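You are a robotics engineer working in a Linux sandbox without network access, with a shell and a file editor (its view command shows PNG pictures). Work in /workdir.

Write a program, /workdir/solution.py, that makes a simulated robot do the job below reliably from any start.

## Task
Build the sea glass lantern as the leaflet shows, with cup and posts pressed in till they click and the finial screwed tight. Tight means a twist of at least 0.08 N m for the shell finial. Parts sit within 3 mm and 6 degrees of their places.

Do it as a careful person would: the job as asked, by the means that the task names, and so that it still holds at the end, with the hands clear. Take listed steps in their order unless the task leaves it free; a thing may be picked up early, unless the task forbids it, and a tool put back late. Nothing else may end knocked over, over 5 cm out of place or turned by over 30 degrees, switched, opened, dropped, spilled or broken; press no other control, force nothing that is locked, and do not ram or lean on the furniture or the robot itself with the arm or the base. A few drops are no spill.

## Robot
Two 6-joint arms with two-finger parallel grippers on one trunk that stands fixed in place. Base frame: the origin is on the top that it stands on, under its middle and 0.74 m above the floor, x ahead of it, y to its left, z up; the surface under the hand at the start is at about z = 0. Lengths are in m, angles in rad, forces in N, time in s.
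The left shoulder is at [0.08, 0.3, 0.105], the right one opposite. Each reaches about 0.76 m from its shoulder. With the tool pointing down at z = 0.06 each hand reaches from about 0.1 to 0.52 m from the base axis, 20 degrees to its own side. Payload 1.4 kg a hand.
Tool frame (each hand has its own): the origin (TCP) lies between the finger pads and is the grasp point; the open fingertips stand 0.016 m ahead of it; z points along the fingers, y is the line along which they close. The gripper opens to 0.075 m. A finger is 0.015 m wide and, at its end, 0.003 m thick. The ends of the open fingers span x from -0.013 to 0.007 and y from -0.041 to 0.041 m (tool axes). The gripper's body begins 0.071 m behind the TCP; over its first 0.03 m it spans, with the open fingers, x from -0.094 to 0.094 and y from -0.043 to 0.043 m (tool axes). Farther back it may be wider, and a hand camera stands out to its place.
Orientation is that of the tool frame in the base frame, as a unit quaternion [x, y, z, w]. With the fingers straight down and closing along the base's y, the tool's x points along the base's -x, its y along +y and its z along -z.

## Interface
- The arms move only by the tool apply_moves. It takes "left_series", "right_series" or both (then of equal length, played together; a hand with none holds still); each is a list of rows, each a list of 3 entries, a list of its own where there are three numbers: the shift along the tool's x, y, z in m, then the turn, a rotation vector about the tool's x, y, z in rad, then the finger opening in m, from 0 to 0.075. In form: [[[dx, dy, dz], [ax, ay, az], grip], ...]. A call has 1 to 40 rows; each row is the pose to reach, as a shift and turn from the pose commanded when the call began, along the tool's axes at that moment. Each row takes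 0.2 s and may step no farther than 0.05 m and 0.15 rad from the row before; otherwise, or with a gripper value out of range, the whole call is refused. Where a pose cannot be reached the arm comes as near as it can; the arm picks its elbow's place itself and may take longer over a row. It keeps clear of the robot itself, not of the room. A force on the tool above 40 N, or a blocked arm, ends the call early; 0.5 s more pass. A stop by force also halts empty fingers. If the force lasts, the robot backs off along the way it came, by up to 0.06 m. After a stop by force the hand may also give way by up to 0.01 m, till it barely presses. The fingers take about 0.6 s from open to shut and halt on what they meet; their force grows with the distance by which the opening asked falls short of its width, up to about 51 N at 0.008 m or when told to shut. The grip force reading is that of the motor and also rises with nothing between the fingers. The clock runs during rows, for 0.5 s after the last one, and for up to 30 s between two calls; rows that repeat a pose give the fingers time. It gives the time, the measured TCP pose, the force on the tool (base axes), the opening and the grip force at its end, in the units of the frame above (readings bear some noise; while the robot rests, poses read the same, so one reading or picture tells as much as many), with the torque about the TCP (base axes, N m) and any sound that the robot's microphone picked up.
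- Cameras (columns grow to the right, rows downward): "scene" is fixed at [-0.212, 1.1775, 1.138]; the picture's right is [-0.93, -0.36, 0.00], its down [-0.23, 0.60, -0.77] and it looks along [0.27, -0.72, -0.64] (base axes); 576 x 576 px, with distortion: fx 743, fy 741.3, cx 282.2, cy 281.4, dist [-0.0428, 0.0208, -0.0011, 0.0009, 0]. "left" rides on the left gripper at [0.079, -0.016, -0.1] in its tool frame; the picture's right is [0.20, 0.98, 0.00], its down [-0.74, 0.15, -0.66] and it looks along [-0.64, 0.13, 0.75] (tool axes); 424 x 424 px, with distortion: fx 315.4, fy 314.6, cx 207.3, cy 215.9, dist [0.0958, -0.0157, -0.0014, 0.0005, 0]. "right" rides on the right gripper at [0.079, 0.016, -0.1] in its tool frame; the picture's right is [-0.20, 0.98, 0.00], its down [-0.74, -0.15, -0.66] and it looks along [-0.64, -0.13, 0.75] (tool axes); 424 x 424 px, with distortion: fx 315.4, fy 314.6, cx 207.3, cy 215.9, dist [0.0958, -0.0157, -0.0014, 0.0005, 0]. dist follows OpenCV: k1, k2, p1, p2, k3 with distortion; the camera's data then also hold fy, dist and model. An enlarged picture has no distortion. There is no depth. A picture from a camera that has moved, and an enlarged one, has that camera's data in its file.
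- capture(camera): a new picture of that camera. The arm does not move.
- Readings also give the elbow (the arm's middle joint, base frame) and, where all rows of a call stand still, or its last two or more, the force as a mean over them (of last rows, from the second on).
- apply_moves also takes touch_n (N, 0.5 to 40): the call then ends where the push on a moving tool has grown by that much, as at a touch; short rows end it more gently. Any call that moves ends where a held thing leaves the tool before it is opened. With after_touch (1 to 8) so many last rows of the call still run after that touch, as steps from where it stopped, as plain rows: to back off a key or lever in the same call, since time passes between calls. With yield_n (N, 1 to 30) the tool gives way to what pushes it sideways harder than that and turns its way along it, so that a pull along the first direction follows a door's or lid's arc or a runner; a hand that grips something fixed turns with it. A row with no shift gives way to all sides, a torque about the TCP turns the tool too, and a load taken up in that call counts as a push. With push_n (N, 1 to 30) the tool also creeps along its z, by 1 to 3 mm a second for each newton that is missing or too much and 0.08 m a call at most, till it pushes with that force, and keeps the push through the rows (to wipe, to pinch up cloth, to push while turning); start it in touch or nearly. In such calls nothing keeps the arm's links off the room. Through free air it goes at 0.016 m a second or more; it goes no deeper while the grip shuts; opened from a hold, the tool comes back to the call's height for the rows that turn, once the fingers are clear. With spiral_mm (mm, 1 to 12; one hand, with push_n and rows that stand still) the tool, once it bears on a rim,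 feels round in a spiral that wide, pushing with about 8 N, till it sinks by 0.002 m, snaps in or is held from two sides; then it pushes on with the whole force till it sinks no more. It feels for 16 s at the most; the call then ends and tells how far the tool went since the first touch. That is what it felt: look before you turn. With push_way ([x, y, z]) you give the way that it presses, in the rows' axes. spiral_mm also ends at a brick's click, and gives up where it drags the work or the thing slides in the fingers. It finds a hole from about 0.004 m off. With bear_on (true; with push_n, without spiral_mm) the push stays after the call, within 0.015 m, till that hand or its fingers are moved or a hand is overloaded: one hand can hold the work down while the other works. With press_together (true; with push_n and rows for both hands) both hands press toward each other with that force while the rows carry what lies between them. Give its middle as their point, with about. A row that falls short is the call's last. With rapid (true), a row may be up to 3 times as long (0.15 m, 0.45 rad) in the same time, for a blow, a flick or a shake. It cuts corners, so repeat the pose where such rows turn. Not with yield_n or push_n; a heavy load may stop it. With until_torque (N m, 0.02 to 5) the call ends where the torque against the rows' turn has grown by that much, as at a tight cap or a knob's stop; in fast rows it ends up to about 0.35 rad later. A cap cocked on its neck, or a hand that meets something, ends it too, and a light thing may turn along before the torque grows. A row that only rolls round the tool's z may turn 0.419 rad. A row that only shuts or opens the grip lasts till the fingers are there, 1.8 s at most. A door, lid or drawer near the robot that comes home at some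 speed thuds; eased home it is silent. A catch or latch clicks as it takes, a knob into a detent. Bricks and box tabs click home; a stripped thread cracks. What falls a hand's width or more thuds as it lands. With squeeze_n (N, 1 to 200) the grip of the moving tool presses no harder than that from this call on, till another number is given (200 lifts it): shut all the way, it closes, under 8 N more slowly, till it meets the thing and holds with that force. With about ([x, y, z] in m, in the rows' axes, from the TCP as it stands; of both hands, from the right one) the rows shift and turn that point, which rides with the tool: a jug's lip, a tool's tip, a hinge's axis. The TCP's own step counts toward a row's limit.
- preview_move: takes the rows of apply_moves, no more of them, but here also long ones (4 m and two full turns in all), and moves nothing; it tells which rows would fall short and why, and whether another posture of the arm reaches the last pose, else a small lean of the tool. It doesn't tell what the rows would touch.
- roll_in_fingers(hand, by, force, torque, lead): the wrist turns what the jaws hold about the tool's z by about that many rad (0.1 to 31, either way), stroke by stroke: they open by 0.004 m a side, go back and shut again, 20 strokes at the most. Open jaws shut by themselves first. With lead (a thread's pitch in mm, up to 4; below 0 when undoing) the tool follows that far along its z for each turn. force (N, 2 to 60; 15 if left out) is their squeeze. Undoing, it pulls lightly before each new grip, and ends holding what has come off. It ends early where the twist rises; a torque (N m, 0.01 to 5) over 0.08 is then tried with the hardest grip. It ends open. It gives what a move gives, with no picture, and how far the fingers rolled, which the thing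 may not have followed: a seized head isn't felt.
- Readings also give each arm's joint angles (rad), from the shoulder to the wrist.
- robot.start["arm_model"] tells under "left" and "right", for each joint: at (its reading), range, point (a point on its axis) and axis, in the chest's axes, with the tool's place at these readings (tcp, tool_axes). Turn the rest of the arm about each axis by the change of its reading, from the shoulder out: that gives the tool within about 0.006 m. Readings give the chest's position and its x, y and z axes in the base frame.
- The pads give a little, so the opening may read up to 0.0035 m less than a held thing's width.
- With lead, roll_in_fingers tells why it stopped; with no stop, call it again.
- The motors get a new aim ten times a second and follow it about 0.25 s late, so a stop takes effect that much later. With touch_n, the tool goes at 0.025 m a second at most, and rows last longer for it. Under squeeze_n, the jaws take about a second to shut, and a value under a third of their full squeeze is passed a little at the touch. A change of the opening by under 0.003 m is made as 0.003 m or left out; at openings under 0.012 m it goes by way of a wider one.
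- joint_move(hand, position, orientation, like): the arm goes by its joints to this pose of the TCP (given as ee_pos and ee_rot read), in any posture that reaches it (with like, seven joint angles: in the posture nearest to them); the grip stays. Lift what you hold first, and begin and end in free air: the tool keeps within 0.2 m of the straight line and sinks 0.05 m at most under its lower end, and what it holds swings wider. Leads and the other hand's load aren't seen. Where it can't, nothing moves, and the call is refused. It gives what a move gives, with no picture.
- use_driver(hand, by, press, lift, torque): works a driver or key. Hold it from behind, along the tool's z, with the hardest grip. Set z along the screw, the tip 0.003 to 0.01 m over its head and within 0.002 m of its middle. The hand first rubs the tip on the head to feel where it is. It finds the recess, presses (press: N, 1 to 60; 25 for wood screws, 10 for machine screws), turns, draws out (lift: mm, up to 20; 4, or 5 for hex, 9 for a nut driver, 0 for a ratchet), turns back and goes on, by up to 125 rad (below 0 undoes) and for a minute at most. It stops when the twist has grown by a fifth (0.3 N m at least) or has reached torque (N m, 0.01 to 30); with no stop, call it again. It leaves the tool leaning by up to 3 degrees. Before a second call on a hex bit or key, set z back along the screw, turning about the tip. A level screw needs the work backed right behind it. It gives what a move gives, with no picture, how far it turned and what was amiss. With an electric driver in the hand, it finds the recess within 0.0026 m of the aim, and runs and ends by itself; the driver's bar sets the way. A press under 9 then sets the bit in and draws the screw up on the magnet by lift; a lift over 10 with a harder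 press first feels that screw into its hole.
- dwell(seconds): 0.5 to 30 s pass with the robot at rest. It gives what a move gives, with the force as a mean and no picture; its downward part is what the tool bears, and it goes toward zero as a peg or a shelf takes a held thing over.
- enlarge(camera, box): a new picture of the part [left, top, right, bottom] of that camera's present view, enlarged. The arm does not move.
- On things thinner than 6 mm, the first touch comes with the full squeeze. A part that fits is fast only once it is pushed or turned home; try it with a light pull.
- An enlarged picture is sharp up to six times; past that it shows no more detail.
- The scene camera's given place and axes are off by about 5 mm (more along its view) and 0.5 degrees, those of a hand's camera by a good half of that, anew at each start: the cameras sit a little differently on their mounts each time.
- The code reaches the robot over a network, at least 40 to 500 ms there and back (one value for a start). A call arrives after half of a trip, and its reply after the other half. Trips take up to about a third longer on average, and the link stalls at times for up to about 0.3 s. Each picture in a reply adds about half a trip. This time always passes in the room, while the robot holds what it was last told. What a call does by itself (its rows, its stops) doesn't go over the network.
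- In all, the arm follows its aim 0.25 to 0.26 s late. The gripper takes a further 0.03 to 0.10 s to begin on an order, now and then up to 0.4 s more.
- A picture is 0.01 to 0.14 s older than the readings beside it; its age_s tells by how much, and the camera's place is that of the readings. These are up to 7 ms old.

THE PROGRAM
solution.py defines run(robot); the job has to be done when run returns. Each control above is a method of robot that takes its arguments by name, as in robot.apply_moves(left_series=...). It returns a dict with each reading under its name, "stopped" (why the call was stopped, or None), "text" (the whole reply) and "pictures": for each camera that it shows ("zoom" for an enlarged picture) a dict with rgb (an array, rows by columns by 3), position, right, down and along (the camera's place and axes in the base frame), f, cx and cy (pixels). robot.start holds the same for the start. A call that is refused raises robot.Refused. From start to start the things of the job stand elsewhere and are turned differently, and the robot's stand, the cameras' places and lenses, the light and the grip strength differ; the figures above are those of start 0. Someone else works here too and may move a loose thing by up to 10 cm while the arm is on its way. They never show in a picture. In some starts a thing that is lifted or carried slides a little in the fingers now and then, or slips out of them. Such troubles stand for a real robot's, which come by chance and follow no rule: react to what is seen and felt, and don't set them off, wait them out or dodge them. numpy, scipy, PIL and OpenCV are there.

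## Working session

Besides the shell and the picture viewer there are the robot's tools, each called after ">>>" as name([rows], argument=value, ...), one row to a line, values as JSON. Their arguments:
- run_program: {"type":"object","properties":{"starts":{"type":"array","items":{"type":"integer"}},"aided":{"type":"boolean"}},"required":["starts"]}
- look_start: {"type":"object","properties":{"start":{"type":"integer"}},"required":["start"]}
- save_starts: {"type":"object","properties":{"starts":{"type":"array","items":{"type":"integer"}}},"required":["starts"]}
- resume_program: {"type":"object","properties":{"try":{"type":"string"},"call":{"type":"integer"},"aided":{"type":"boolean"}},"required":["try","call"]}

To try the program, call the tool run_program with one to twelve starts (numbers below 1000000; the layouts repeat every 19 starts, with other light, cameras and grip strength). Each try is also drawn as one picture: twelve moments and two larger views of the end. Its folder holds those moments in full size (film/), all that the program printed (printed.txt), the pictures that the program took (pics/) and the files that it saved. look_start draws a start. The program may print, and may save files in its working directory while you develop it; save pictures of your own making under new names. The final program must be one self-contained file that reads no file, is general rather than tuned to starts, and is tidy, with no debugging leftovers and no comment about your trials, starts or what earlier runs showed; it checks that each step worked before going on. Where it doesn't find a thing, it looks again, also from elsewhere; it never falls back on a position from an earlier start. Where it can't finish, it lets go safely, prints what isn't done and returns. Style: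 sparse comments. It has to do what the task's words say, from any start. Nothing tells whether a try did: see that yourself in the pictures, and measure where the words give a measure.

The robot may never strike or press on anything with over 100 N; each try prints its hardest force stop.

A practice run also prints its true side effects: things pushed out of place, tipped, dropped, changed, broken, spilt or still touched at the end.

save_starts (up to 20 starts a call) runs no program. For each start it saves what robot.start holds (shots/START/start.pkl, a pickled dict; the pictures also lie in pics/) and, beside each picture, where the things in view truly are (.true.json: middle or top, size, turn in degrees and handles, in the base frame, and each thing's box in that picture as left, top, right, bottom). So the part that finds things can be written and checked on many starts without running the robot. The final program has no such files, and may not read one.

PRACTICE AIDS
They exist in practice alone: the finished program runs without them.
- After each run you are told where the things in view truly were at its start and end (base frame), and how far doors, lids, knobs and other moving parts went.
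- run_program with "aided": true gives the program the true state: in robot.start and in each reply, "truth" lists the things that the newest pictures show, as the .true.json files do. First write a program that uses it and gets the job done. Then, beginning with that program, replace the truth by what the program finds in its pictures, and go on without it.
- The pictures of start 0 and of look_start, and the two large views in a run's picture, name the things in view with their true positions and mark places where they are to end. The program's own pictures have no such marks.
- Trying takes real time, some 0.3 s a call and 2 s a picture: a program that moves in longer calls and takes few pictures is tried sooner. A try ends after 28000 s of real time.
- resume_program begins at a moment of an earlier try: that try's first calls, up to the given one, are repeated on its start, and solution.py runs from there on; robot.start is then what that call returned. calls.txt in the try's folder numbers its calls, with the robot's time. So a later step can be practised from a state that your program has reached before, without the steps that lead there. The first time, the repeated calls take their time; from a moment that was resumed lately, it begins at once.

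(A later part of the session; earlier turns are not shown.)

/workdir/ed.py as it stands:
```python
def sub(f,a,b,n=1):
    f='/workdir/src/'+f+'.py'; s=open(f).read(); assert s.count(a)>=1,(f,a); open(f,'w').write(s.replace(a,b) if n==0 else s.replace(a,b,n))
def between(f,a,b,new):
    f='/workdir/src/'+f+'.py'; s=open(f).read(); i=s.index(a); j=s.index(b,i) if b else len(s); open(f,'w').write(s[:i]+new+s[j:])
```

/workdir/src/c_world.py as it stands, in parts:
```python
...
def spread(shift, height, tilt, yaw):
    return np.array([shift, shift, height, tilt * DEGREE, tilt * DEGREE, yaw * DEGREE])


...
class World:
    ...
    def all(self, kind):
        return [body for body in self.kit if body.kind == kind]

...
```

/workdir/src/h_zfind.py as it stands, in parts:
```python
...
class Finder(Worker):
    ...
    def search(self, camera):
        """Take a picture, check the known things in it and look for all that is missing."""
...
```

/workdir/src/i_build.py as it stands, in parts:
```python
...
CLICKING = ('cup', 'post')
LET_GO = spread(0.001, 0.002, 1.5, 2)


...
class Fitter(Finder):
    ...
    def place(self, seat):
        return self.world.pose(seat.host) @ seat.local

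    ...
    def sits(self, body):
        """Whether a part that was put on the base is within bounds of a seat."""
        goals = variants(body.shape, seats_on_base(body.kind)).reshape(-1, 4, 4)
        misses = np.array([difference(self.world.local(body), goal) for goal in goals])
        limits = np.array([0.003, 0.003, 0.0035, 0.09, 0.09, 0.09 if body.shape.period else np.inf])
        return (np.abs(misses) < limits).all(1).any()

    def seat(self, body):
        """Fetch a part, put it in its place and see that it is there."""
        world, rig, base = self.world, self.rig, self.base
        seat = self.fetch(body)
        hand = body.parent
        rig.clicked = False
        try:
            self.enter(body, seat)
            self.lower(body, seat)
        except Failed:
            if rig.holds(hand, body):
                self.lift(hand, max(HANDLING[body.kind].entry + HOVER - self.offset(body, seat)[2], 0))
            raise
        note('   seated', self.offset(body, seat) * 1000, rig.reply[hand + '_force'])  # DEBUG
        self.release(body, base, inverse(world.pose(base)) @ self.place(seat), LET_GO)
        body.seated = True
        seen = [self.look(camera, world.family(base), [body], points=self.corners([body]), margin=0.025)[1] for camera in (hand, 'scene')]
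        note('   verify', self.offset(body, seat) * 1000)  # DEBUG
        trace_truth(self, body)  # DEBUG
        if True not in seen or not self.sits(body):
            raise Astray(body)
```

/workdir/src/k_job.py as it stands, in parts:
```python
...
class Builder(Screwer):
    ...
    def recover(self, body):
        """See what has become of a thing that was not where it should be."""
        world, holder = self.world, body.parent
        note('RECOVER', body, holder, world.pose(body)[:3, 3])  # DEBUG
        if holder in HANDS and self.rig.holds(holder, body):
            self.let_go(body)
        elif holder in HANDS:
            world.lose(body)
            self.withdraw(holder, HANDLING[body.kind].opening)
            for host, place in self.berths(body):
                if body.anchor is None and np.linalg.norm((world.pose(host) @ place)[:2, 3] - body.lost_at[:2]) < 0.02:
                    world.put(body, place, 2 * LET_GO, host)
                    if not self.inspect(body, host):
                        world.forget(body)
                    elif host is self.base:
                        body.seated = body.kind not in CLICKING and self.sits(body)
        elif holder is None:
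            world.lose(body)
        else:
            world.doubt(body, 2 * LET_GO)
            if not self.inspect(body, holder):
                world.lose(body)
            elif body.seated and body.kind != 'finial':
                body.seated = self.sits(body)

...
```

```bash
cd /workdir && python3 - <<'EOF'
from ed import *
sub('i_build',"LET_GO = spread(0.001, 0.002, 1.5, 2)\n","""

def let_go(body):
    \"\"\"How far a part may stray from its seat when the fingers open.\"\"\"
    return spread(0.0003, 0.0015, 0.3, 0.3) if body.kind == 'pane' else spread(0.001, 0.002, 1.5, 2)
""".replace('let_go','seat_play'))
sub('i_build',"self.place(seat), LET_GO)","self.place(seat), seat_play(body))")
sub('k_job',"2 * LET_GO","2 * seat_play(body)",0)
sub('i_build',"        return (np.abs(misses) < limits).all(1).any()","        misses[:, 2] = np.maximum(misses[:, 2], 0)\n        return (np.abs(misses) < limits).all(1).any()")
EOF
cat t_ent.py; python3 t_ent.py 024 | cut -c1-330; python3 t_ent.py 022 | cut -c1-330
```

```text
import sys,glob,re
for d in sorted(glob.glob('/workdir/runs/%s_start*'%sys.argv[1]),key=lambda d:int(d.split('start')[-1])):
    out=[];n=0;kind=''
    for l in open(d+'/log.txt'):
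        w=l.split()
        if len(w)<2: continue
        if w[1]=='take': kind=w[2][:4]+w[3][0].upper()+w[5]
        if w[1]=='aimed': n+=1
        if w[1]=='TROUBLE': out.append('!')
        if w[1]=='CHECKPOINT' and w[2].startswith('left') and kind: out.append(kind+('' if n==1 else '(x%d)'%n)); n=0; kind=''
    print(d.split('start')[-1],' '.join(out))
6 ! ! ! cupR10 ! candL10 postL15 postL15 postL15 postL20 paneR26 paneR36 paneR31 paneR46 framL20 roofL30(x2) finiR25
12 cupR0 candL15 postL15 postL20 postL20(x2) postL55 paneR31 paneR36 paneR31 paneR41(x2) framL25 roofL35 finiR15
43 cupR0 candL10 postL10 postL10 postL20 postL20 paneR26 paneR31 paneR41 paneR46 framL20 roofR30 finiR29(x2)
46 cupR10 candL15 postL15 postL20(x2) postL20 postL55(x4) paneR31 paneR41 paneR31 ! framL25(x2) roofR35 ! ! ! ! ! ! !
48 cupR10 candL10 postL10 postL15 postL15 postL25(x5) paneR31 ! paneL37(x2) paneR36 paneR51(x2) ! framL15 roofR35 finiR15
49 ! cupL5 candL10 postL15 postL20 postL20(x2) postL25 paneR36 paneR51 paneR36 paneR46 framL25 roofR35 finiR30
51 cupL5 candL10 postL15 postL15 postL15 postL20 paneR26 paneR36 paneR31 paneR46 framL20 roofL30 finiR21(x2)
52 cupL10 candR10 postL15 postL20(x2) postL20 postL55(x2) paneR31 paneR46 paneR31 paneR36 framL25 roofR35(x2) ! !
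53 cupL10 candL15 postL15 postL20 postL25(x2) postL55 paneR31 paneR41 paneR31 paneR41 framL25 roofR35 finiR15
54 cupL5 candR10 postL15 postL15 postL15 postL20 paneR31 paneR41 paneR31 paneR41 framL20 roofR35 finiR25
55 cupR0 candR5 postL20 postL25 postL25 postR30 paneR31 paneR41 paneR36 ! ! ! framL30(x4) ! ! ! roofR30 ! ! finiR25
56 cupL0 candL5 postL10 postL15 postL15(x2) postL20 paneR31 paneR46 paneR31 paneR46 ! framL20 roofR35 ! ! ! ! ! ! !
38 cupR10 candL5 postL20 postL20 postL15 postL15 paneR31 paneR36 paneR31 paneR41 framL20 roofR30 finiR30
39 cupR0 candR5 postL20 postL25 postL25 postL55(x2) paneR26 paneR31 paneR31 paneR36 framL30 roofR30 finiR30
40 
41 cupL0 candL5 postL15 postL15 postL15 postL15 paneR31 paneR36 paneR31 paneR36 framL20 roofL25 finiR29(x2)
42 cupR10 candL10 postL20 postL20 postL15 postL20 paneR26 paneR31 paneR36 paneR46 framL20 roofR25 finiR20
44 cupR10 candL10 postL15 postL15 postL15 postL20 paneR26 paneR36 paneR31 paneR46 framL20 roofL30 finiR25(x2)
45 cupL10 candL25 postL15 postL15 postL20 postL20 paneR31 paneR35 paneR36 ! ! ! ! ! ! !
47 cupR0 candR10 postL20(x2) postL30(x2) ! ! ! ! ! ! !
```

```bash
cd /workdir && f(){ awk -v k="$2" -v n="$3" '$2=="take"&&$3==k{c++} c==n{print} c==n&&/verify/{exit}' runs/024_start$1/log.txt | grep -v " see " | cut -c1-140; }; f 48 post 4; echo; f 46 post 4; echo; f 55 frame 1
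```

```text
 361 take post left tilt 25 [-0.36  0.14  1.79  0.83  0.17  0.39]
 367    miss [-0.8   0.03 -0.81  0.83 -0.53 -1.26] gap 19.1 59.5
 369    hover [-0.7   0.56  1.07  1.19 -0.29 -0.67] tilt 25
 375    sight left [True, True] [-0.42  2.15 32.85 -6.41  0.26 -6.52] +-0.55
 379    sight left [True, True] [-0.77 -0.18 16.79 -9.22  0.88  2.58] +-0.29
 383    aimed [ 2.77 -2.   16.9  -6.31 -2.56  0.98]
 385    down to 12.0 [ 2.06 -1.24 14.42 -8.69 -9.95  0.37] [2.6, -1.2, 3.1]
 387    down to 8.0 [  2.12  -1.28  13.92  -8.28 -13.27  -0.17] [-0.4, 0.4, 5.0]
 397    sight left [True, True] [-1.31  1.45 15.83 13.09  5.89  7.12] +-0.61
 398    sight right [True, True] [-1.14  0.89 14.97 10.18  4.94  7.55] +-0.08
 402    aimed [-1.38  2.14 15.32  2.94  2.21 -1.35]
 404    down to 12.0 [-1.31  1.83 14.64  4.49  3.26  3.34] [1.5, 0.1, 4.4]
 406    down to 8.0 [-1.53  1.27 15.03 -3.62 -3.42  0.81] [4.3, -1.9, 6.8]
 411    sight left [True, True] [-0.23  0.89 20.58  7.85  1.37  0.36] +-0.64
 412    again base 0.99 n230 s2 True
 412    sight right [True, True] [-2.17 -0.57 19.26  7.81  0.84  6.78] +-0.19
 417    aimed [-0.37 -0.55 15.55 -1.21  3.24 -1.01]
 419    down to 12.0 [-0.16 -0.68 15.21 -4.88 -1.31 -1.07] [1.3, -2.7, 3.2]
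 420    down to 8.0 [-0.46 -0.4  13.68 -7.37 -3.95  1.96] [-1.1, 0.7, 4.4]
 426    sight left [True, True] [ 2.96  1.08 20.51  6.33 -3.69 -0.75] +-0.65
 427    again base 0.95 n229 s3 True
 427    sight right [True, True] [ 1.16 -0.2  19.59  3.59 -5.6   2.73] +-0.19
 432    aimed [ 1.42  0.2  17.4  -2.05 -1.57  0.41]
 434    down to 12.0 [ 1.21 -0.68 15.83 -3.19 -2.65  5.56] [6.4, -2.9, 4.0]
 435    down to 8.0 [ 1.05 -0.73 15.55 -8.45 -8.43  4.11] [4.1, -2.8, 6.1]
 444    sight left [True, True] [-0.24  1.66 15.29  8.38  0.95 -3.21] +-0.63
 445    sight right [True, True] [ 0.07  0.47 13.55  1.85 -1.17 -8.42] +-0.08
 450    aimed [-2.6   1.63 16.47  0.86  3.01  3.71]
 451    down to 12.0 [-1.46  0.62 14.99 -2.43 -1.43 -1.58] [5.2, -2.8, 2.2]
 453    down to 8.0 [-1.81  0.7   9.72 -2.14 -0.53 -2.97] [2.6, -2.2, 2.1]
 454    down to 4.0 [-2.01  0.71  2.98 -2.33 -0.03 -1.68] [7.9, -4.9, 2.3]
 456    down to 0.0 [-2.08  0.84  1.88 -1.89 -1.94  0.47] [5.4, -3.2, 3.0]
 460    press 10 [-2.5, 1.3, 10.6] False
 463    press 17 [-1.0, 0.5, 16.9] False
 465    call 183 left  None heard: snap
 465    press 24 [-1.3, 0.2, 22.4] True
 468    seated [-2.44  0.42  0.27  2.83  6.33 -2.15] [-2.6, 1.4, -0.3]
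 473    again base 0.94 n702 s11 True
 473    verify [ 0.84 -0.09 -0.09 -1.88 -9.22 14.8 ]

 356 take post left tilt 55 [ 0.04 -0.4   2.47  0.13 -0.15 -0.11]
 364    miss [-1.21  0.13  0.48 -1.88 -2.32  0.51] gap 19.1 57.9
 366    hover [-0.72  0.43  1.46  0.53 -0.71 -0.61] tilt 55
 371    sight left [True, True] [ 0.36  1.48 29.71  9.15  0.35  3.4 ] +-2.89
 378    sight left [True, True] [ 0.56 -0.73 18.04  2.24  0.04 11.03] +-1.86
 379    sight right [True, True] [ 0.36 -1.07 18.58  0.72 -0.67  9.28] +-0.24
 383    aimed [-0.73 -0.49 16.82 -1.66  4.39 -0.12]
 384    down to 12.0 [-0.13 -0.49 13.22 -2.79 -0.41 -2.53] [0.3, 1.4, 3.3]
 386    down to 8.0 [-1.13 -1.17 12.65 -7.49  4.07  1.64] [-0.1, 2.4, 3.4]
 388    down to 4.0 [ -0.67  -0.97  12.47 -10.54  -1.35   3.49] [2.2, 0.4, 8.4]
 396    sight left [True, True] [ 2.22 -0.86 18.74 -6.41 -7.25  3.62] +-2.35
 397    sight right [True, True] [ 1.96 -0.16 18.25 -3.53 -6.43  2.85] +-0.28
 401    aimed [-0.7  -0.06 15.32  1.89  2.16 -3.57]
 402    down to 12.0 [ 0.84 -1.58 14.67 -5.91 -3.94  0.44] [3.2, -2.4, 2.1]
 404    down to 8.0 [ 0.72 -1.53 13.85 -5.17 -3.44  0.44] [3.5, -0.8, 6.6]
 409    sight left [True, True] [-0.31  0.3  15.59  0.01 -0.48 -0.05] +-1.88
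 410    again base 0.99 n200 s6 True
 410    sight right [True, True] [-1.31  0.46 16.86  3.53 -0.84  1.31] +-0.28
 415    aimed [ 1.29 -0.97 16.25 -3.83 -3.34 -2.16]
 416    down to 12.0 [ 1.3  -1.48 15.69 -4.24 -2.    1.03] [3.2, 0.2, 4.3]
 418    down to 8.0 [  1.66  -2.93  15.16 -12.22  -7.2   -0.78] [3.2, -0.8, 7.2]
 423    sight left [True, True] [ 2.61  0.4  18.14 -5.89 -4.7   4.27] +-2.15
 424    again base 0.98 n212 s15 True
 425    sight right [True, True] [ 1.58  2.56 17.37 16.46 -3.96  4.8 ] +-0.29
 430    aimed [ 0.31  0.64 14.44  2.21  3.29  1.37]
 432    down to 12.0 [ 0.06  0.73 11.6  -2.05  1.8   0.71] [1.8, -2.5, -0.2]
 433    down to 8.0 [-0.61  0.84  9.13 -0.61  1.54  0.43] [0.4, -0.4, 1.2]
 435    down to 4.0 [-0.77  0.43  2.48  2.71  4.16 -0.17] [1.0, 0.8, 1.7]
 437    down to 0.0 [-0.83 -0.39  1.97 -1.04  4.04 -0.56] [2.2, 0.1, 5.2]
 441    press 10 [-0.4, 1.2, 15.2] False
 443    call 182 left  None heard: snap
 443    press 17 [-1.6, 1.2, 19.5] True
 446    seated [-1.39 -1.41  0.49 -6.36  0.13  3.22] [0.6, 1.4, 5.0]
 450    again base 0.86 n779 s4 True
 450    verify [ 0.47 -0.82  0.61 -1.25 -2.76 -2.98]

 828 take frame left tilt 30 [ 0.21 -0.28  2.54  0.53 -0.38 -0.77]
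 837    miss [-0.57 -0.7  -0.19  5.   -6.04  3.55] gap 20.9 56.1
 838    hover [-0.98  0.49  1.06  1.23  0.38  0.78] tilt 30
 847    sight left [True, True] [ -3.    -0.31  25.22   7.5    6.94 -11.88] +-0.41
 852    sight left [True, True] [ 0.61  1.17 13.12  5.56  4.4   5.78] +-0.30
 856    aimed [-0.97 -0.23 11.73  3.09  1.62 -4.35]
 857    down to 8.0 [0.64 0.21 5.53 1.98 4.06 3.  ] [3.7, -6.7, 3.0]
 859    down to 4.0 [0.73 0.25 2.46 5.13 1.44 2.08] [2.1, -3.4, 2.3]
 861    down to 0.0 [ 0.38 -0.35  0.58  1.39  1.56  0.82] [3.6, -3.8, 2.1]
 863    seated [ 0.37 -0.48  0.44 -4.92 -4.53  0.44] [2.3, -2.7, 3.1]
 868    verify [-0.47 -0.45  0.58 -2.47 -2.85  4.32]
```

```bash
cd /workdir && cat > t_aim.py <<'EOF'
import sys,glob,re,numpy as np,collections
R=collections.defaultdict(list)
vec=lambda l:np.array(re.search(r'\[([^\]]*)\]',l).group(1).split(),float)
for d in [d for r in sys.argv[1:] for d in glob.glob('/workdir/runs/%s_start*'%r)]:
    L=open(d+'/log.txt').read().split('\n'); cur=None
    for i,l in enumerate(L):
        w=l.split()
        if len(w)<2: continue
        if w[1]=='take': kind=w[2]
        if w[1]=='aimed':
            if cur: R[cur[0]].append(cur[1:]+[0])
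            cur=[kind,np.hypot(*vec(l)[:2]),np.hypot(*vec(L[i+1])[:2]) if 'down to' in L[i+1] else np.nan]
        if w[1]=='seated' and cur: R[cur[0]].append(cur[1:]+[1]); cur=None
        if w[1] in('TROUBLE','CHECKPOINT'): cur=None
for k,v in R.items():
    v=np.array(v); print(k,len(v),'ok %.2f'%v[:,2].mean(),'aimed',np.percentile(v[:,0],[50,75,90]).round(2),'first down',np.nanpercentile(v[:,1],[50,75,90]).round(2),
      'ok by down:',[(int((m:=(v[:,1]>a)&(v[:,1]<=b)).sum()),int(v[m,2].sum())) for a,b in((0,.7),(.7,1.1),(1.1,1.5),(1.5,9))],'by aimed:',[(int((m:=(v[:,0]>a)&(v[:,0]<=b)).sum()),int(v[m,2].sum())) for a,b in((0,.7),(.7,1.1),(1.1,1.5),(1.5,9))])
EOF
python3 t_aim.py 022 024
```

```text
cup 19 ok 1.00 aimed [0.71 1.64 2.17] first down [0.64 1.21 1.57] ok by down: [(10, 10), (3, 3), (4, 4), (2, 2)] by aimed: [(9, 9), (2, 2), (2, 2), (6, 6)]
candle 19 ok 1.00 aimed [0.52 0.99 1.44] first down [0.79 1.28 1.61] ok by down: [(9, 9), (3, 3), (4, 4), (3, 3)] by aimed: [(12, 12), (3, 3), (2, 2), (2, 2)]
post 91 ok 0.81 aimed [0.68 1.1  1.64] first down [0.66 1.08 1.87] ok by down: [(50, 47), (18, 17), (7, 6), (16, 4)] by aimed: [(49, 45), (19, 15), (10, 7), (13, 7)]
pane 76 ok 0.97 aimed [0.59 1.31 1.94] first down [0.81 1.39 1.76] ok by down: [(37, 36), (13, 13), (15, 15), (11, 10)] by aimed: [(41, 40), (10, 9), (10, 10), (15, 15)]
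frame 17 ok 1.00 aimed [0.85 1.28 1.71] first down [0.67 0.84 1.33] ok by down: [(10, 10), (4, 4), (2, 2), (1, 1)] by aimed: [(7, 7), (5, 5), (2, 2), (3, 3)]
roof 19 ok 0.89 aimed [1.83 2.41 2.97] first down [1.05 1.73 2.21] ok by down: [(6, 6), (4, 3), (2, 2), (7, 6)] by aimed: [(7, 6), (0, 0), (1, 1), (11, 10)]
finial 4 ok 0.00 aimed [0.28 1.15 2.7 ] first down [nan nan nan] ok by down: [(0, 0), (0, 0), (0, 0), (0, 0)] by aimed: [(3, 0), (0, 0), (0, 0), (1, 0)]
numpy/lib/_nanfunctions_impl.py:1406: RuntimeWarning: All-NaN slice encountered
  return _nanquantile_unchecked(
```

```bash
cd /workdir && cat mk.sh && wc -l src/*.py
```

```text
#!/bin/sh
cd /workdir; cat src/[a-m]_*.py src/y_trace.py "$@" > solution.py; python3 -m py_compile solution.py
   193 src/a_kin.py
   219 src/b_shape.py
   284 src/c_world.py
   208 src/d_see.py
   130 src/d_spot.py
   280 src/e_plan.py
   147 src/f_rig.py
   197 src/h_work.py
   138 src/h_zfind.py
   253 src/i_build.py
   120 src/j_screw.py
   160 src/k_job.py
    62 src/x_collect.py
    43 src/x_collect2.py
    20 src/x_collect3.py
    14 src/x_fin.py
    11 src/x_fric.py
    35 src/x_one.py
    40 src/x_pos.py
    21 src/x_prev.py
    36 src/x_rig.py
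    19 src/x_seed.py
    55 src/x_self.py
    18 src/x_settle.py
    17 src/x_survey.py
     8 src/x_survey2.py
    13 src/x_two.py
    91 src/y_trace.py
  2832 total
```

```bash
cd /workdir && cat src/f_rig.py
```

```text
# ---------------------------------------------------------------- driving the robot

OPEN = 0.075
STIFFNESS = np.array([80.0, 80.0, 80.0, 10.0, 10.0, 10.0])
FRICTION_LAG = np.array([0.0045, 0.007, 0.008, 0.0065, 0.0065, 0.0055])


class Rig:
    """Moves the arms in true joint angles and keeps the world up to date."""

    def __init__(self, robot):
        self.robot, self.world, self.reply = robot, World(robot.start), robot.start
        self.aim = dict(self.world.q)
        self.grip = {hand: OPEN for hand in HANDS}
        self.bias = {hand: np.zeros(6) for hand in HANDS}
        self.lenses = {camera: Picture(camera, data) for camera, data in robot.start['pictures'].items()}
        self.clicked, self.adrift = False, {hand: False for hand in HANDS}

    def send(self, hand, aims, grips=None, **options):
        """Command these joint readings, a row each. Gives why the call was stopped, or None."""
        arm, grips = AS_READ[hand], [self.grip[hand]] * len(aims) if grips is None else grips
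        rows, last = [], self.aim[hand]
        for aim, grip in zip(aims, grips):
            step = difference(arm.forward(aim), arm.forward(last))
            parts = int(max(np.linalg.norm(step[:3]) / 0.042, np.linalg.norm(step[3:]) / 0.13)) + 1
            rows += [(part, grip) for part in np.linspace(last, aim, parts + 1)[1:]]
            last = aim
        for first in range(0, len(rows), 40):
            chunk = rows[first:first + 40]
            steps = inverse(arm.forward(self.aim[hand])) @ arm.forward([aim for aim, _ in chunk])
            series = [[T[:3, 3].tolist(), turn_vector(T[:3, :3]).tolist(), float(grip)] for T, (_, grip) in zip(steps, chunk)]
            self.reply = self.robot.apply_moves(**{hand + '_series': series}, **options)
            cut = self.reply['stopped'] or ('out of reach' if 'out of reach' in self.reply['text'] else None)
            q = joint_reading(self.reply, hand)
            way = [aim - chunk[-1][0] + q for aim, _ in chunk] if len(chunk) > 6 and not cut else ()
            self.world.note_joints(hand, q, way)
            self.world.gap = {h: self.reply[h + '_finger_gap'] for h in HANDS}
            self.aim[hand], self.grip[hand] = q if cut else chunk[-1][0], chunk[-1][1]
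            self.clicked |= 'click' in self.reply['text'] or 'snap' in self.reply['text']
            self.adrift[hand] = self.adrift[hand] or cut == 'out of reach'
            trace_call(self, hand, cut, options)  # DEBUG
            for body in self.world.children(hand):
                if self.grip[hand] == 0 and not self.holds(hand, body):
                    raise Astray(body)
            if cut:
                return cut
        return None

    def holds(self, hand, body):
        width = HANDLING[body.kind].width
        return max(width - 0.006, 0.0008) < self.world.gap[hand] < width + 0.006 and 'left the tool' not in (self.reply.get('stopped') or '')

    def follow(self, hand, path, pace=1.0, **options):
        """Go smoothly along true joint angles, leading each joint by the lag that its friction causes."""
        path = np.asarray(path) - self.world.joint_errors(hand, path)
        path = np.vstack([self.world.q[hand]] + [joint_line(a, b)[1:] for a, b in zip([self.world.q[hand], *path], path)])
        tools = AS_READ[hand].forward(path)
        turns = np.linalg.norm(np.diff(tools[:, :3, :3], axis=0), axis=(1, 2)) / math.sqrt(2)
        lengths = np.max([np.linalg.norm(np.diff(tools[:, :3, 3], axis=0), axis=1) / 0.04, turns / 0.12,
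                          np.abs(np.diff(path, axis=0)).max(1) / 0.15], 0) / pace
        reached = np.r_[0, np.cumsum(lengths + 1e-9)]
        speeds = np.arange(1, int(reached[-1]) + 4)
        speeds = np.minimum(np.minimum(speeds, speeds[::-1]), 3.0)
        rows = np.array([np.interp(np.cumsum(speeds) / speeds.sum() * reached[-1], reached, joint) for joint in path.T]).T
        lead, aims = self.aim[hand] - self.world.q[hand] - self.bias[hand], []
        for before, row in zip([path[0], *rows], rows):
            lead = np.clip(lead + 4 * (row - before), -FRICTION_LAG, FRICTION_LAG)
            aims.append(row + lead * (1 + PLAY / FRICTION_LAG) + self.bias[hand])
        cut = self.send(hand, aims + aims[-1:], **options)
        if not cut and reached[-1] * pace > 3:
            self.bias[hand] += 0.25 * np.clip(self.aim[hand] - self.world.q[hand] - lead - self.bias[hand], -0.008, 0.008)
        return cut

    def travel(self, hand, q, pace=1.0, skip=()):
        """Go to a posture by a free way."""
        path = Room(self.world, hand, skip=skip).path(self.world.joints(hand), q)
        cut = self.follow(hand, path[1:], pace)
        if self.adrift[hand] and not cut:
            self.anchor(hand)
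        return cut

    def anchor(self, hand):
        """After a row fell short the commanded pose is unknown; a move by the joints sets it again."""
        T, angles = AS_READ[hand].forward(self.aim[hand]), self.reply[hand + '_joint angles']
        try:
            self.reply = self.robot.joint_move(hand=hand, position=T[:3, 3].tolist(), like=angles,
                                               orientation=Rotation.from_matrix(T[:3, :3]).as_quat().tolist())
        except self.robot.Refused:
            return
        self.adrift[hand] = False
        self.world.note_joints(hand, joint_reading(self.reply, hand))
        note('   anchored', (self.aim[hand] - self.world.q[hand]) * 1000)  # DEBUG

    def slide(self, hand, T, pace=0.4, **options):
        """Move the tool in a straight line."""
        here = self.world.pose(hand)
        step = difference(T, here)
        count = int(max(np.linalg.norm(step[:3]) / 0.01, np.linalg.norm(step[3:]) / 0.05)) + 2
        return self.follow(hand, self.world.arm(hand).solve(line(here, T, count)[1:]), pace, **options)

    def creep(self, hand, T):
        """A short move by the readings. A joint that goes on the same way keeps the lead that it has."""
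        world = self.world
        miss = world.arm(hand).solve(T) - world.joints(hand)
        way = np.sign(miss)
        lead = np.clip((self.aim[hand] - world.q[hand] - self.bias[hand]) * way, FRICTION_LAG, 3 * FRICTION_LAG)
        aim = world.q[hand] + miss + way * (lead + PLAY) + world.play[hand] + self.bias[hand]
        aim = np.where(np.abs(miss) > 0.0012, aim, self.aim[hand])
        return self.send(hand, [(aim + self.aim[hand]) / 2, aim, aim])

    def nudge(self, hand, T, centre=(0, 0, 0), within=0.0006, tries=3):
        """Correct small misses of the tool pose; they count at the centre, given in the tool's frame."""
        for _ in range(tries):
            if np.linalg.norm((apply(T, centre) - apply(self.world.pose(hand), centre)) * (1, 1, 0.3)) > within:
                self.creep(hand, T)

    def lean(self, hand, rest, point, start, end):
        """From the aim rest, push straight down at a point with a force that goes from start to end."""
        give = -self.world.arm(hand).jacobian(self.world.joints(hand), point)[2] / STIFFNESS
        forces = np.r_[np.linspace(start, end, int(abs(end - start) / 4) + 2)[1:], end]
        return self.send(hand, rest + give * forces[:, None])

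    def relax(self, hand):
        self.send(hand, np.linspace(self.aim[hand], self.world.q[hand] + self.bias[hand], 4)[1:])

    def set_grip(self, hand, opening, **options):
        self.send(hand, [self.aim[hand]] * 2, [opening] * 2, **options)
        return self.world.gap[hand]

    def picture(self, camera, points=None, margin=0.01):
        """A new picture: the whole view, or an enlargement that just holds the points."""
        lens, data = self.lenses[camera], None
        if points is not None:
            eye = self.world.pose(self.world.cameras[camera])
            pixels = np.clip(lens.pixels(eye, points), 0, lens.size - 1)
            pad = margin * lens.f / np.linalg.norm(np.mean(points, 0) - eye[:3, 3])
            half = max(np.ptp(pixels, axis=0).max() / 2 + pad, lens.size[0] / 12)
            if half < 0.42 * lens.size[0]:
                middle = np.clip((pixels.min(0) + pixels.max(0)) / 2, half, lens.size - half)
                data = self.robot.enlarge(camera=camera, box=np.r_[middle - half, middle + half].tolist())['pictures']['zoom']
        if data is None:
            data = self.robot.capture(camera=camera)['pictures'][camera]
        picture = Picture(camera, data)
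        trace_picture(self, picture, data)  # DEBUG
        return picture
```

```bash
cd /workdir && cat src/i_build.py
```

```text
# ---------------------------------------------------------------- putting parts in their places

# For each kind, the part that bears it and its places on that part.
SEATS = {'cup': ('base', flat_pose(0, 0, BASE_TOP)[None]), 'candle': ('cup', flat_pose(0, 0, CUP_FLOOR)[None]),
         'post': ('base', pose(square(PITCH, SOCKET_FLOOR))),
         'pane': ('base', np.array([flat_pose(0, 0, 0, k * math.pi / 2) @ flat_pose(0, PITCH, BASE_TOP) for k in (0, 2, 1, 3)])),
         'frame': ('base', flat_pose(0, 0, SOCKET_FLOOR + POST_SHOULDER)[None]), 'roof': ('frame', flat_pose(0, 0, 0.004)[None]),
         'finial': ('roof', flat_pose(0, 0, ROOF_TOP)[None])}
Seat = collections.namedtuple('Seat', 'host local')
CLICKING = ('cup', 'post')


def seat_play(body):
    """How far a part may stray from its seat when the fingers open."""
    return spread(0.0003, 0.0015, 0.3, 0.3) if body.kind == 'pane' else spread(0.001, 0.002, 1.5, 2)


def seats_on_base(kind):
    host, seats = SEATS[kind]
    return seats if host == 'base' else seats_on_base(host)[0] @ seats


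class Fitter(Finder):
    """Puts parts on the base."""

    @property
    def base(self):
        return self.world.all('base')[0]

    @property
    def panes(self):
        """The two blue panes, then the two green ones."""
        return sorted(self.world.all('pane'), key=lambda pane: -pane.blueness)

    def stands(self):
        """Poses for the base from which the arms reach all seats, the best first."""
        world, now = self.world, self.world.pose(self.base)
        steps = [(0.0, 0.0)] + [r * p[:2] for r in (0.022, 0.045, 0.07, 0.1) for p in circle(1, 0, 12)]
        stands, costs = [now], [-0.25]
        for step, slack in itertools.product(steps, (-0.15, 0, 0.15)):
            x, y = now[:2, 3] + step
            by = wrap(math.atan2(y - FOOT['right'][1], x - FOOT['right'][0]) + math.pi / 4 + slack - yaw_of(now), math.pi / 2)
            stands.append(flat_pose(x, y, 0, yaw_of(now) + by))
            costs.append(0.3 * abs(by) + 4 * np.linalg.norm(step))
        stands, costs = np.array(stands), np.array(costs)
        for kind in ('post', 'pane', 'frame', 'roof'):
            some = self.known(kind)[::3]
            for body in some:
                goals = variants(body.shape, stands[:, None] @ seats_on_base(kind))
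                costs += ease(world, kind, world.pose(body), goals).max(1) / len(some)
        rest = [body for body in world.things() if body not in world.family(self.base) and body.parent is None]
        around = np.vstack([apply(world.pose(body), body.shape.skin) for body in rest] + [POLE[:1, :3] + circle(0.065, 0)]
                           + [FOOT[hand] + rectangle(x, 0.04, 0) for hand in HANDS for x in (0.03, 0.05)]) * (1, 1, 0) + 0.012 * UP
        for k in np.flatnonzero(np.isfinite(costs))[1:]:
            gaps = self.base.shape.distance(apply(inverse(line(now, stands[k], 8)), around)).min(1)
            costs[k] += np.inf if gaps[1:].min() < min(0.008, gaps[0]) else 20 * max(0.035 - gaps[-1], 0)
        return [stands[k] for k in np.argsort(costs) if np.isfinite(costs[k])]

    def serves(self, stand):
        """Whether the panes, which are the hardest to place, can reach all their seats on a base that stands there."""
        return all(plan_grasp(self.world, pane, variants(pane.shape, stand @ seat), spare=0.008)
                   for seat in SEATS['pane'][1] for pane in self.known('pane')[::3])

    def place_base(self):
        """Slide and turn the base till all its seats are in good reach."""
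        world, rig, base = self.world, self.rig, self.base
        for _ in range(4):
            now = world.pose(base)
            for stand in filter(self.serves, self.stands()[:40]):
                if np.allclose(stand, now):
                    return
                grasp = plan_grasp(world, base, stand[None], hover=0.0)
                if grasp:
                    break
            else:
                raise Failed('there is no place for the base from which its seats are in reach')
            note('base from', now[:2, 3] * 1000, 'by', difference(stand, now) * 1000)  # DEBUG
            self.take(base, grasp)
            hand, grip, arm = grasp.hand, inverse(world.local(base)), world.arm(grasp.hand)
            rig.follow(hand, arm.solve(line(world.pose(base), shifted(stand, world.pose(base)[2, 3] * UP), 12)[1:] @ grip), 0.25)
            for _ in range(3):
                lag = np.clip(arm.solve(stand @ grip) - world.joints(hand), -0.06, 0.06)
                rig.send(hand, np.linspace(rig.aim[hand], rig.aim[hand] + lag, 5)[1:])
            rig.relax(hand)
            T = world.pose(base)
            self.release(base, None, flat_pose(*T[:2, 3], 0, yaw_of(T)), spread(0.006, 0.0002, 0.1, 5))
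            if not self.look(hand, world.family(base))[0]:
                raise Astray(base)
            note('base missed by', difference(world.pose(base), stand) * 1000)  # DEBUG

    def place(self, seat):
        return self.world.pose(seat.host) @ seat.local

    def offset(self, body, seat):
        return difference(self.world.pose(body), self.place(seat))

    def over(self, body, seat, rise):
        """The tool pose that holds the body that far above its seat."""
        return shifted(self.place(seat), rise * UP) @ inverse(self.world.local(body))

    def meeting(self, body, seat):
        """Points on the foot of a held body, and where they are to enter."""
        foot = body.shape.corners[body.shape.corners[:, 2] < 0.012]
        mouth = shifted(self.place(seat), HANDLING[body.kind].entry * UP)
        return np.vstack([apply(self.world.pose(body), foot), apply(mouth, foot)])

    def sight_in(self, body, seat, margin=0.025, last_try=False):
        """Look at a held body together with its seat, with every camera that has them in view."""
        world, hand, points = self.world, body.parent, self.meeting(body, seat)
        verdicts = []
        for camera in (hand, 'scene', other(hand)):
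            if camera == hand or self.in_view(camera, points, [body, seat.host]).mean() > 0.5:
                verdicts.append(self.look(camera, world.family(self.base), [body], points=points, margin=margin if camera == hand else 0.03))
                note('   sight', camera, verdicts[-1], self.offset(body, seat) * 1000, '+-%.2f' % (1000 * world.doubt_between(body, seat.host, points.mean(0))[0]))  # DEBUG
        for thing, seen in zip((self.base, body), zip(*verdicts)):
            if False in seen and True not in seen:
                if last_try:
                    raise Astray(thing)
                self.call_observer(body, seat)
                return self.sight_in(body, seat, 0.1, True)

    def call_observer(self, body, seat):
        """Bring the other hand's camera to where it looks across the direction that is most in doubt."""
        world, hand, points = self.world, body.parent, self.meeting(body, seat)
        middle = points.mean(0)
        doubtful = world.doubt_between(body, seat.host, middle)[1]
        tools = [self.over(body, seat, 0), backed_off(self.over(body, seat, 0)), world.pose(hand)]

        def cost(q, eyes):
            return 2 * (unit(eyes - middle) @ doubtful) ** 2 + 3 * np.linalg.norm(eyes - middle, axis=1)

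        self.watch(other(hand), points, cost, (0.16, 0.4), (15, 55), self.swept(hand, world.arm(hand).solve(np.array(tools))), [body, seat.host])

    def aim_at(self, body, seat, scatter):
        """Bring a held body just above the mouth of its seat, off by a chance amount. Gives that amount."""
        rig, hand, entry = self.rig, body.parent, HANDLING[body.kind].entry
        stray = np.r_[self.random.normal(0, scatter, 2), 0]
        rig.slide(hand, self.over(body, seat, entry + 0.007), 0.2)
        rig.creep(hand, shifted(self.over(body, seat, entry + 0.004), stray))
        self.sight_in(body, seat)
        rig.nudge(hand, shifted(self.over(body, seat, entry + 0.002), stray), self.world.local(body)[:3, 3])
        note('   aimed', self.offset(body, seat) * 1000)  # DEBUG
        return stray

    def enter(self, body, seat):
        """Lower a held body from above its seat till it has slipped in."""
        world, rig, hand, entry = self.world, self.rig, body.parent, HANDLING[body.kind].entry
        depth = 0.022 if body.kind == 'pane' else entry
        self.sight_in(body, seat, 0.1)
        for attempt in range(7):
            if attempt in (1, 4) or (attempt == 0 and world.doubt_between(body, seat.host, self.place(seat)[:3, 3])[0] > 0.002):
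                self.call_observer(body, seat)
            stray = self.aim_at(body, seat, 0.0003 * max(attempt - 1, 0))
            for rise in np.linspace(entry - 0.002, entry - depth, int(depth / 0.006) + 2):
                rig.creep(hand, shifted(self.over(body, seat, rise), stray))
                note('   down to %.1f' % (rise * 1000), self.offset(body, seat) * 1000, rig.reply[hand + '_force'])  # DEBUG
                if self.offset(body, seat)[2] > rise + 0.005:
                    break
            if self.offset(body, seat)[2] < entry - 0.55 * depth:
                return
            rig.slide(hand, self.over(body, seat, entry + 0.01), 0.2)
            world.doubt(body, SLIDING, np.eye(4))
        raise Failed(f'the {body} would not go into its place')

    def press(self, body):
        """Press a held body home, a little harder each time. True if it clicked."""
        rig, hand = self.rig, body.parent
        rest, force = rig.aim[hand], 0
        for more in (10, 17, 24, 31, 37):
            if rig.clicked:
                break
            if rig.lean(hand, rest, self.world.pose(body)[:3, 3], force, more):
                return rig.clicked
            force = more
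            note('   press', force, rig.reply[hand + '_force'], rig.clicked)  # DEBUG
        rig.lean(hand, rest, self.world.pose(body)[:3, 3], force, 0)
        return rig.clicked

    def free_seats(self, body):
        """The places on its host that are still open to a part. Panes of one colour go opposite each other."""
        world, (host, places) = self.world, SEATS[body.kind]
        if body.kind == 'pane':
            places = places[:2] if body in self.panes[:2] else places[2:]
        taken = [world.local(part)[:3, 3] for part in world.children(self.base) if part.kind == body.kind and part.seated]
        places = [place for place in places if all(np.linalg.norm(place[:3, 3] - spot) > 0.02 for spot in taken)]
        return variants(body.shape, np.array(places)).reshape(-1, 4, 4)

    def fetch(self, body):
        """Take a part and hold it above one of its places. Gives that seat."""
        world, host = self.world, self.known(SEATS[body.kind][0])[0]
        options = self.free_seats(body)
        grasp = plan_grasp(world, body, world.pose(host) @ options)
        if not grasp:
            self.relay(body, world.pose(host) @ options)
            grasp = plan_grasp(world, body, world.pose(host) @ options)
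        if not grasp:
            raise Failed(f'no arm can take the {body} to its place')
        hand, seat = grasp.hand, Seat(host, options[grasp.goal])
        if body.parent not in HANDS:
            self.take(body, grasp)
        hover = world.arm(hand).solve(self.over(body, seat, HANDLING[body.kind].entry + HOVER))
        note('   hover', hover, 'tilt %.0f' % (tilt_of(world.arm(hand).forward(hover) @ pose(R=DOWN)) / DEGREE))  # DEBUG
        self.go(hand, hover)
        world.doubt(body, SLIDING, np.eye(4))
        return seat

    def lower(self, body, seat):
        """Take a part that has entered its seat all the way down."""
        rig, hand = self.rig, body.parent
        if body.kind == 'pane':
            for rise in np.linspace(self.offset(body, seat)[2], 0, 5)[1:]:
                rig.slide(hand, self.over(body, seat, rise), 0.2)
                note('   down to %.1f' % (rise * 1000), self.offset(body, seat) * 1000, rig.reply[hand + '_force'])  # DEBUG
                if self.offset(body, seat)[2] > rise + 0.008:
                    if self.offset(body, seat)[2] > PANE_HEIGHT / 2:
                        raise Failed('the pane stuck in its grooves')
                    # It is the grip that makes it bind: let go, it slides the rest of the way.
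                    return rig.relax(hand)
        rig.creep(hand, self.over(body, seat, -0.002))
        if body.kind in CLICKING and not self.press(body):
            raise Failed(f'the {body} did not click')

    def sits(self, body):
        """Whether a part that was put on the base is within bounds of a seat."""
        goals = variants(body.shape, seats_on_base(body.kind)).reshape(-1, 4, 4)
        misses = np.array([difference(self.world.local(body), goal) for goal in goals])
        limits = np.array([0.003, 0.003, 0.0035, 0.09, 0.09, 0.09 if body.shape.period else np.inf])
        misses[:, 2] = np.maximum(misses[:, 2], 0)
        return (np.abs(misses) < limits).all(1).any()

    def seat(self, body):
        """Fetch a part, put it in its place and see that it is there."""
        world, rig, base = self.world, self.rig, self.base
        seat = self.fetch(body)
        hand = body.parent
        rig.clicked = False
        try:
            self.enter(body, seat)
            self.lower(body, seat)
        except Failed:
            if rig.holds(hand, body):
                self.lift(hand, max(HANDLING[body.kind].entry + HOVER - self.offset(body, seat)[2], 0))
            raise
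        note('   seated', self.offset(body, seat) * 1000, rig.reply[hand + '_force'])  # DEBUG
        self.release(body, base, inverse(world.pose(base)) @ self.place(seat), seat_play(body))
        body.seated = True
        seen = [self.look(camera, world.family(base), [body], points=self.corners([body]), margin=0.025)[1] for camera in (hand, 'scene')]
        note('   verify', self.offset(body, seat) * 1000)  # DEBUG
        trace_truth(self, body)  # DEBUG
        if True not in seen or not self.sits(body):
            raise Astray(body)
```

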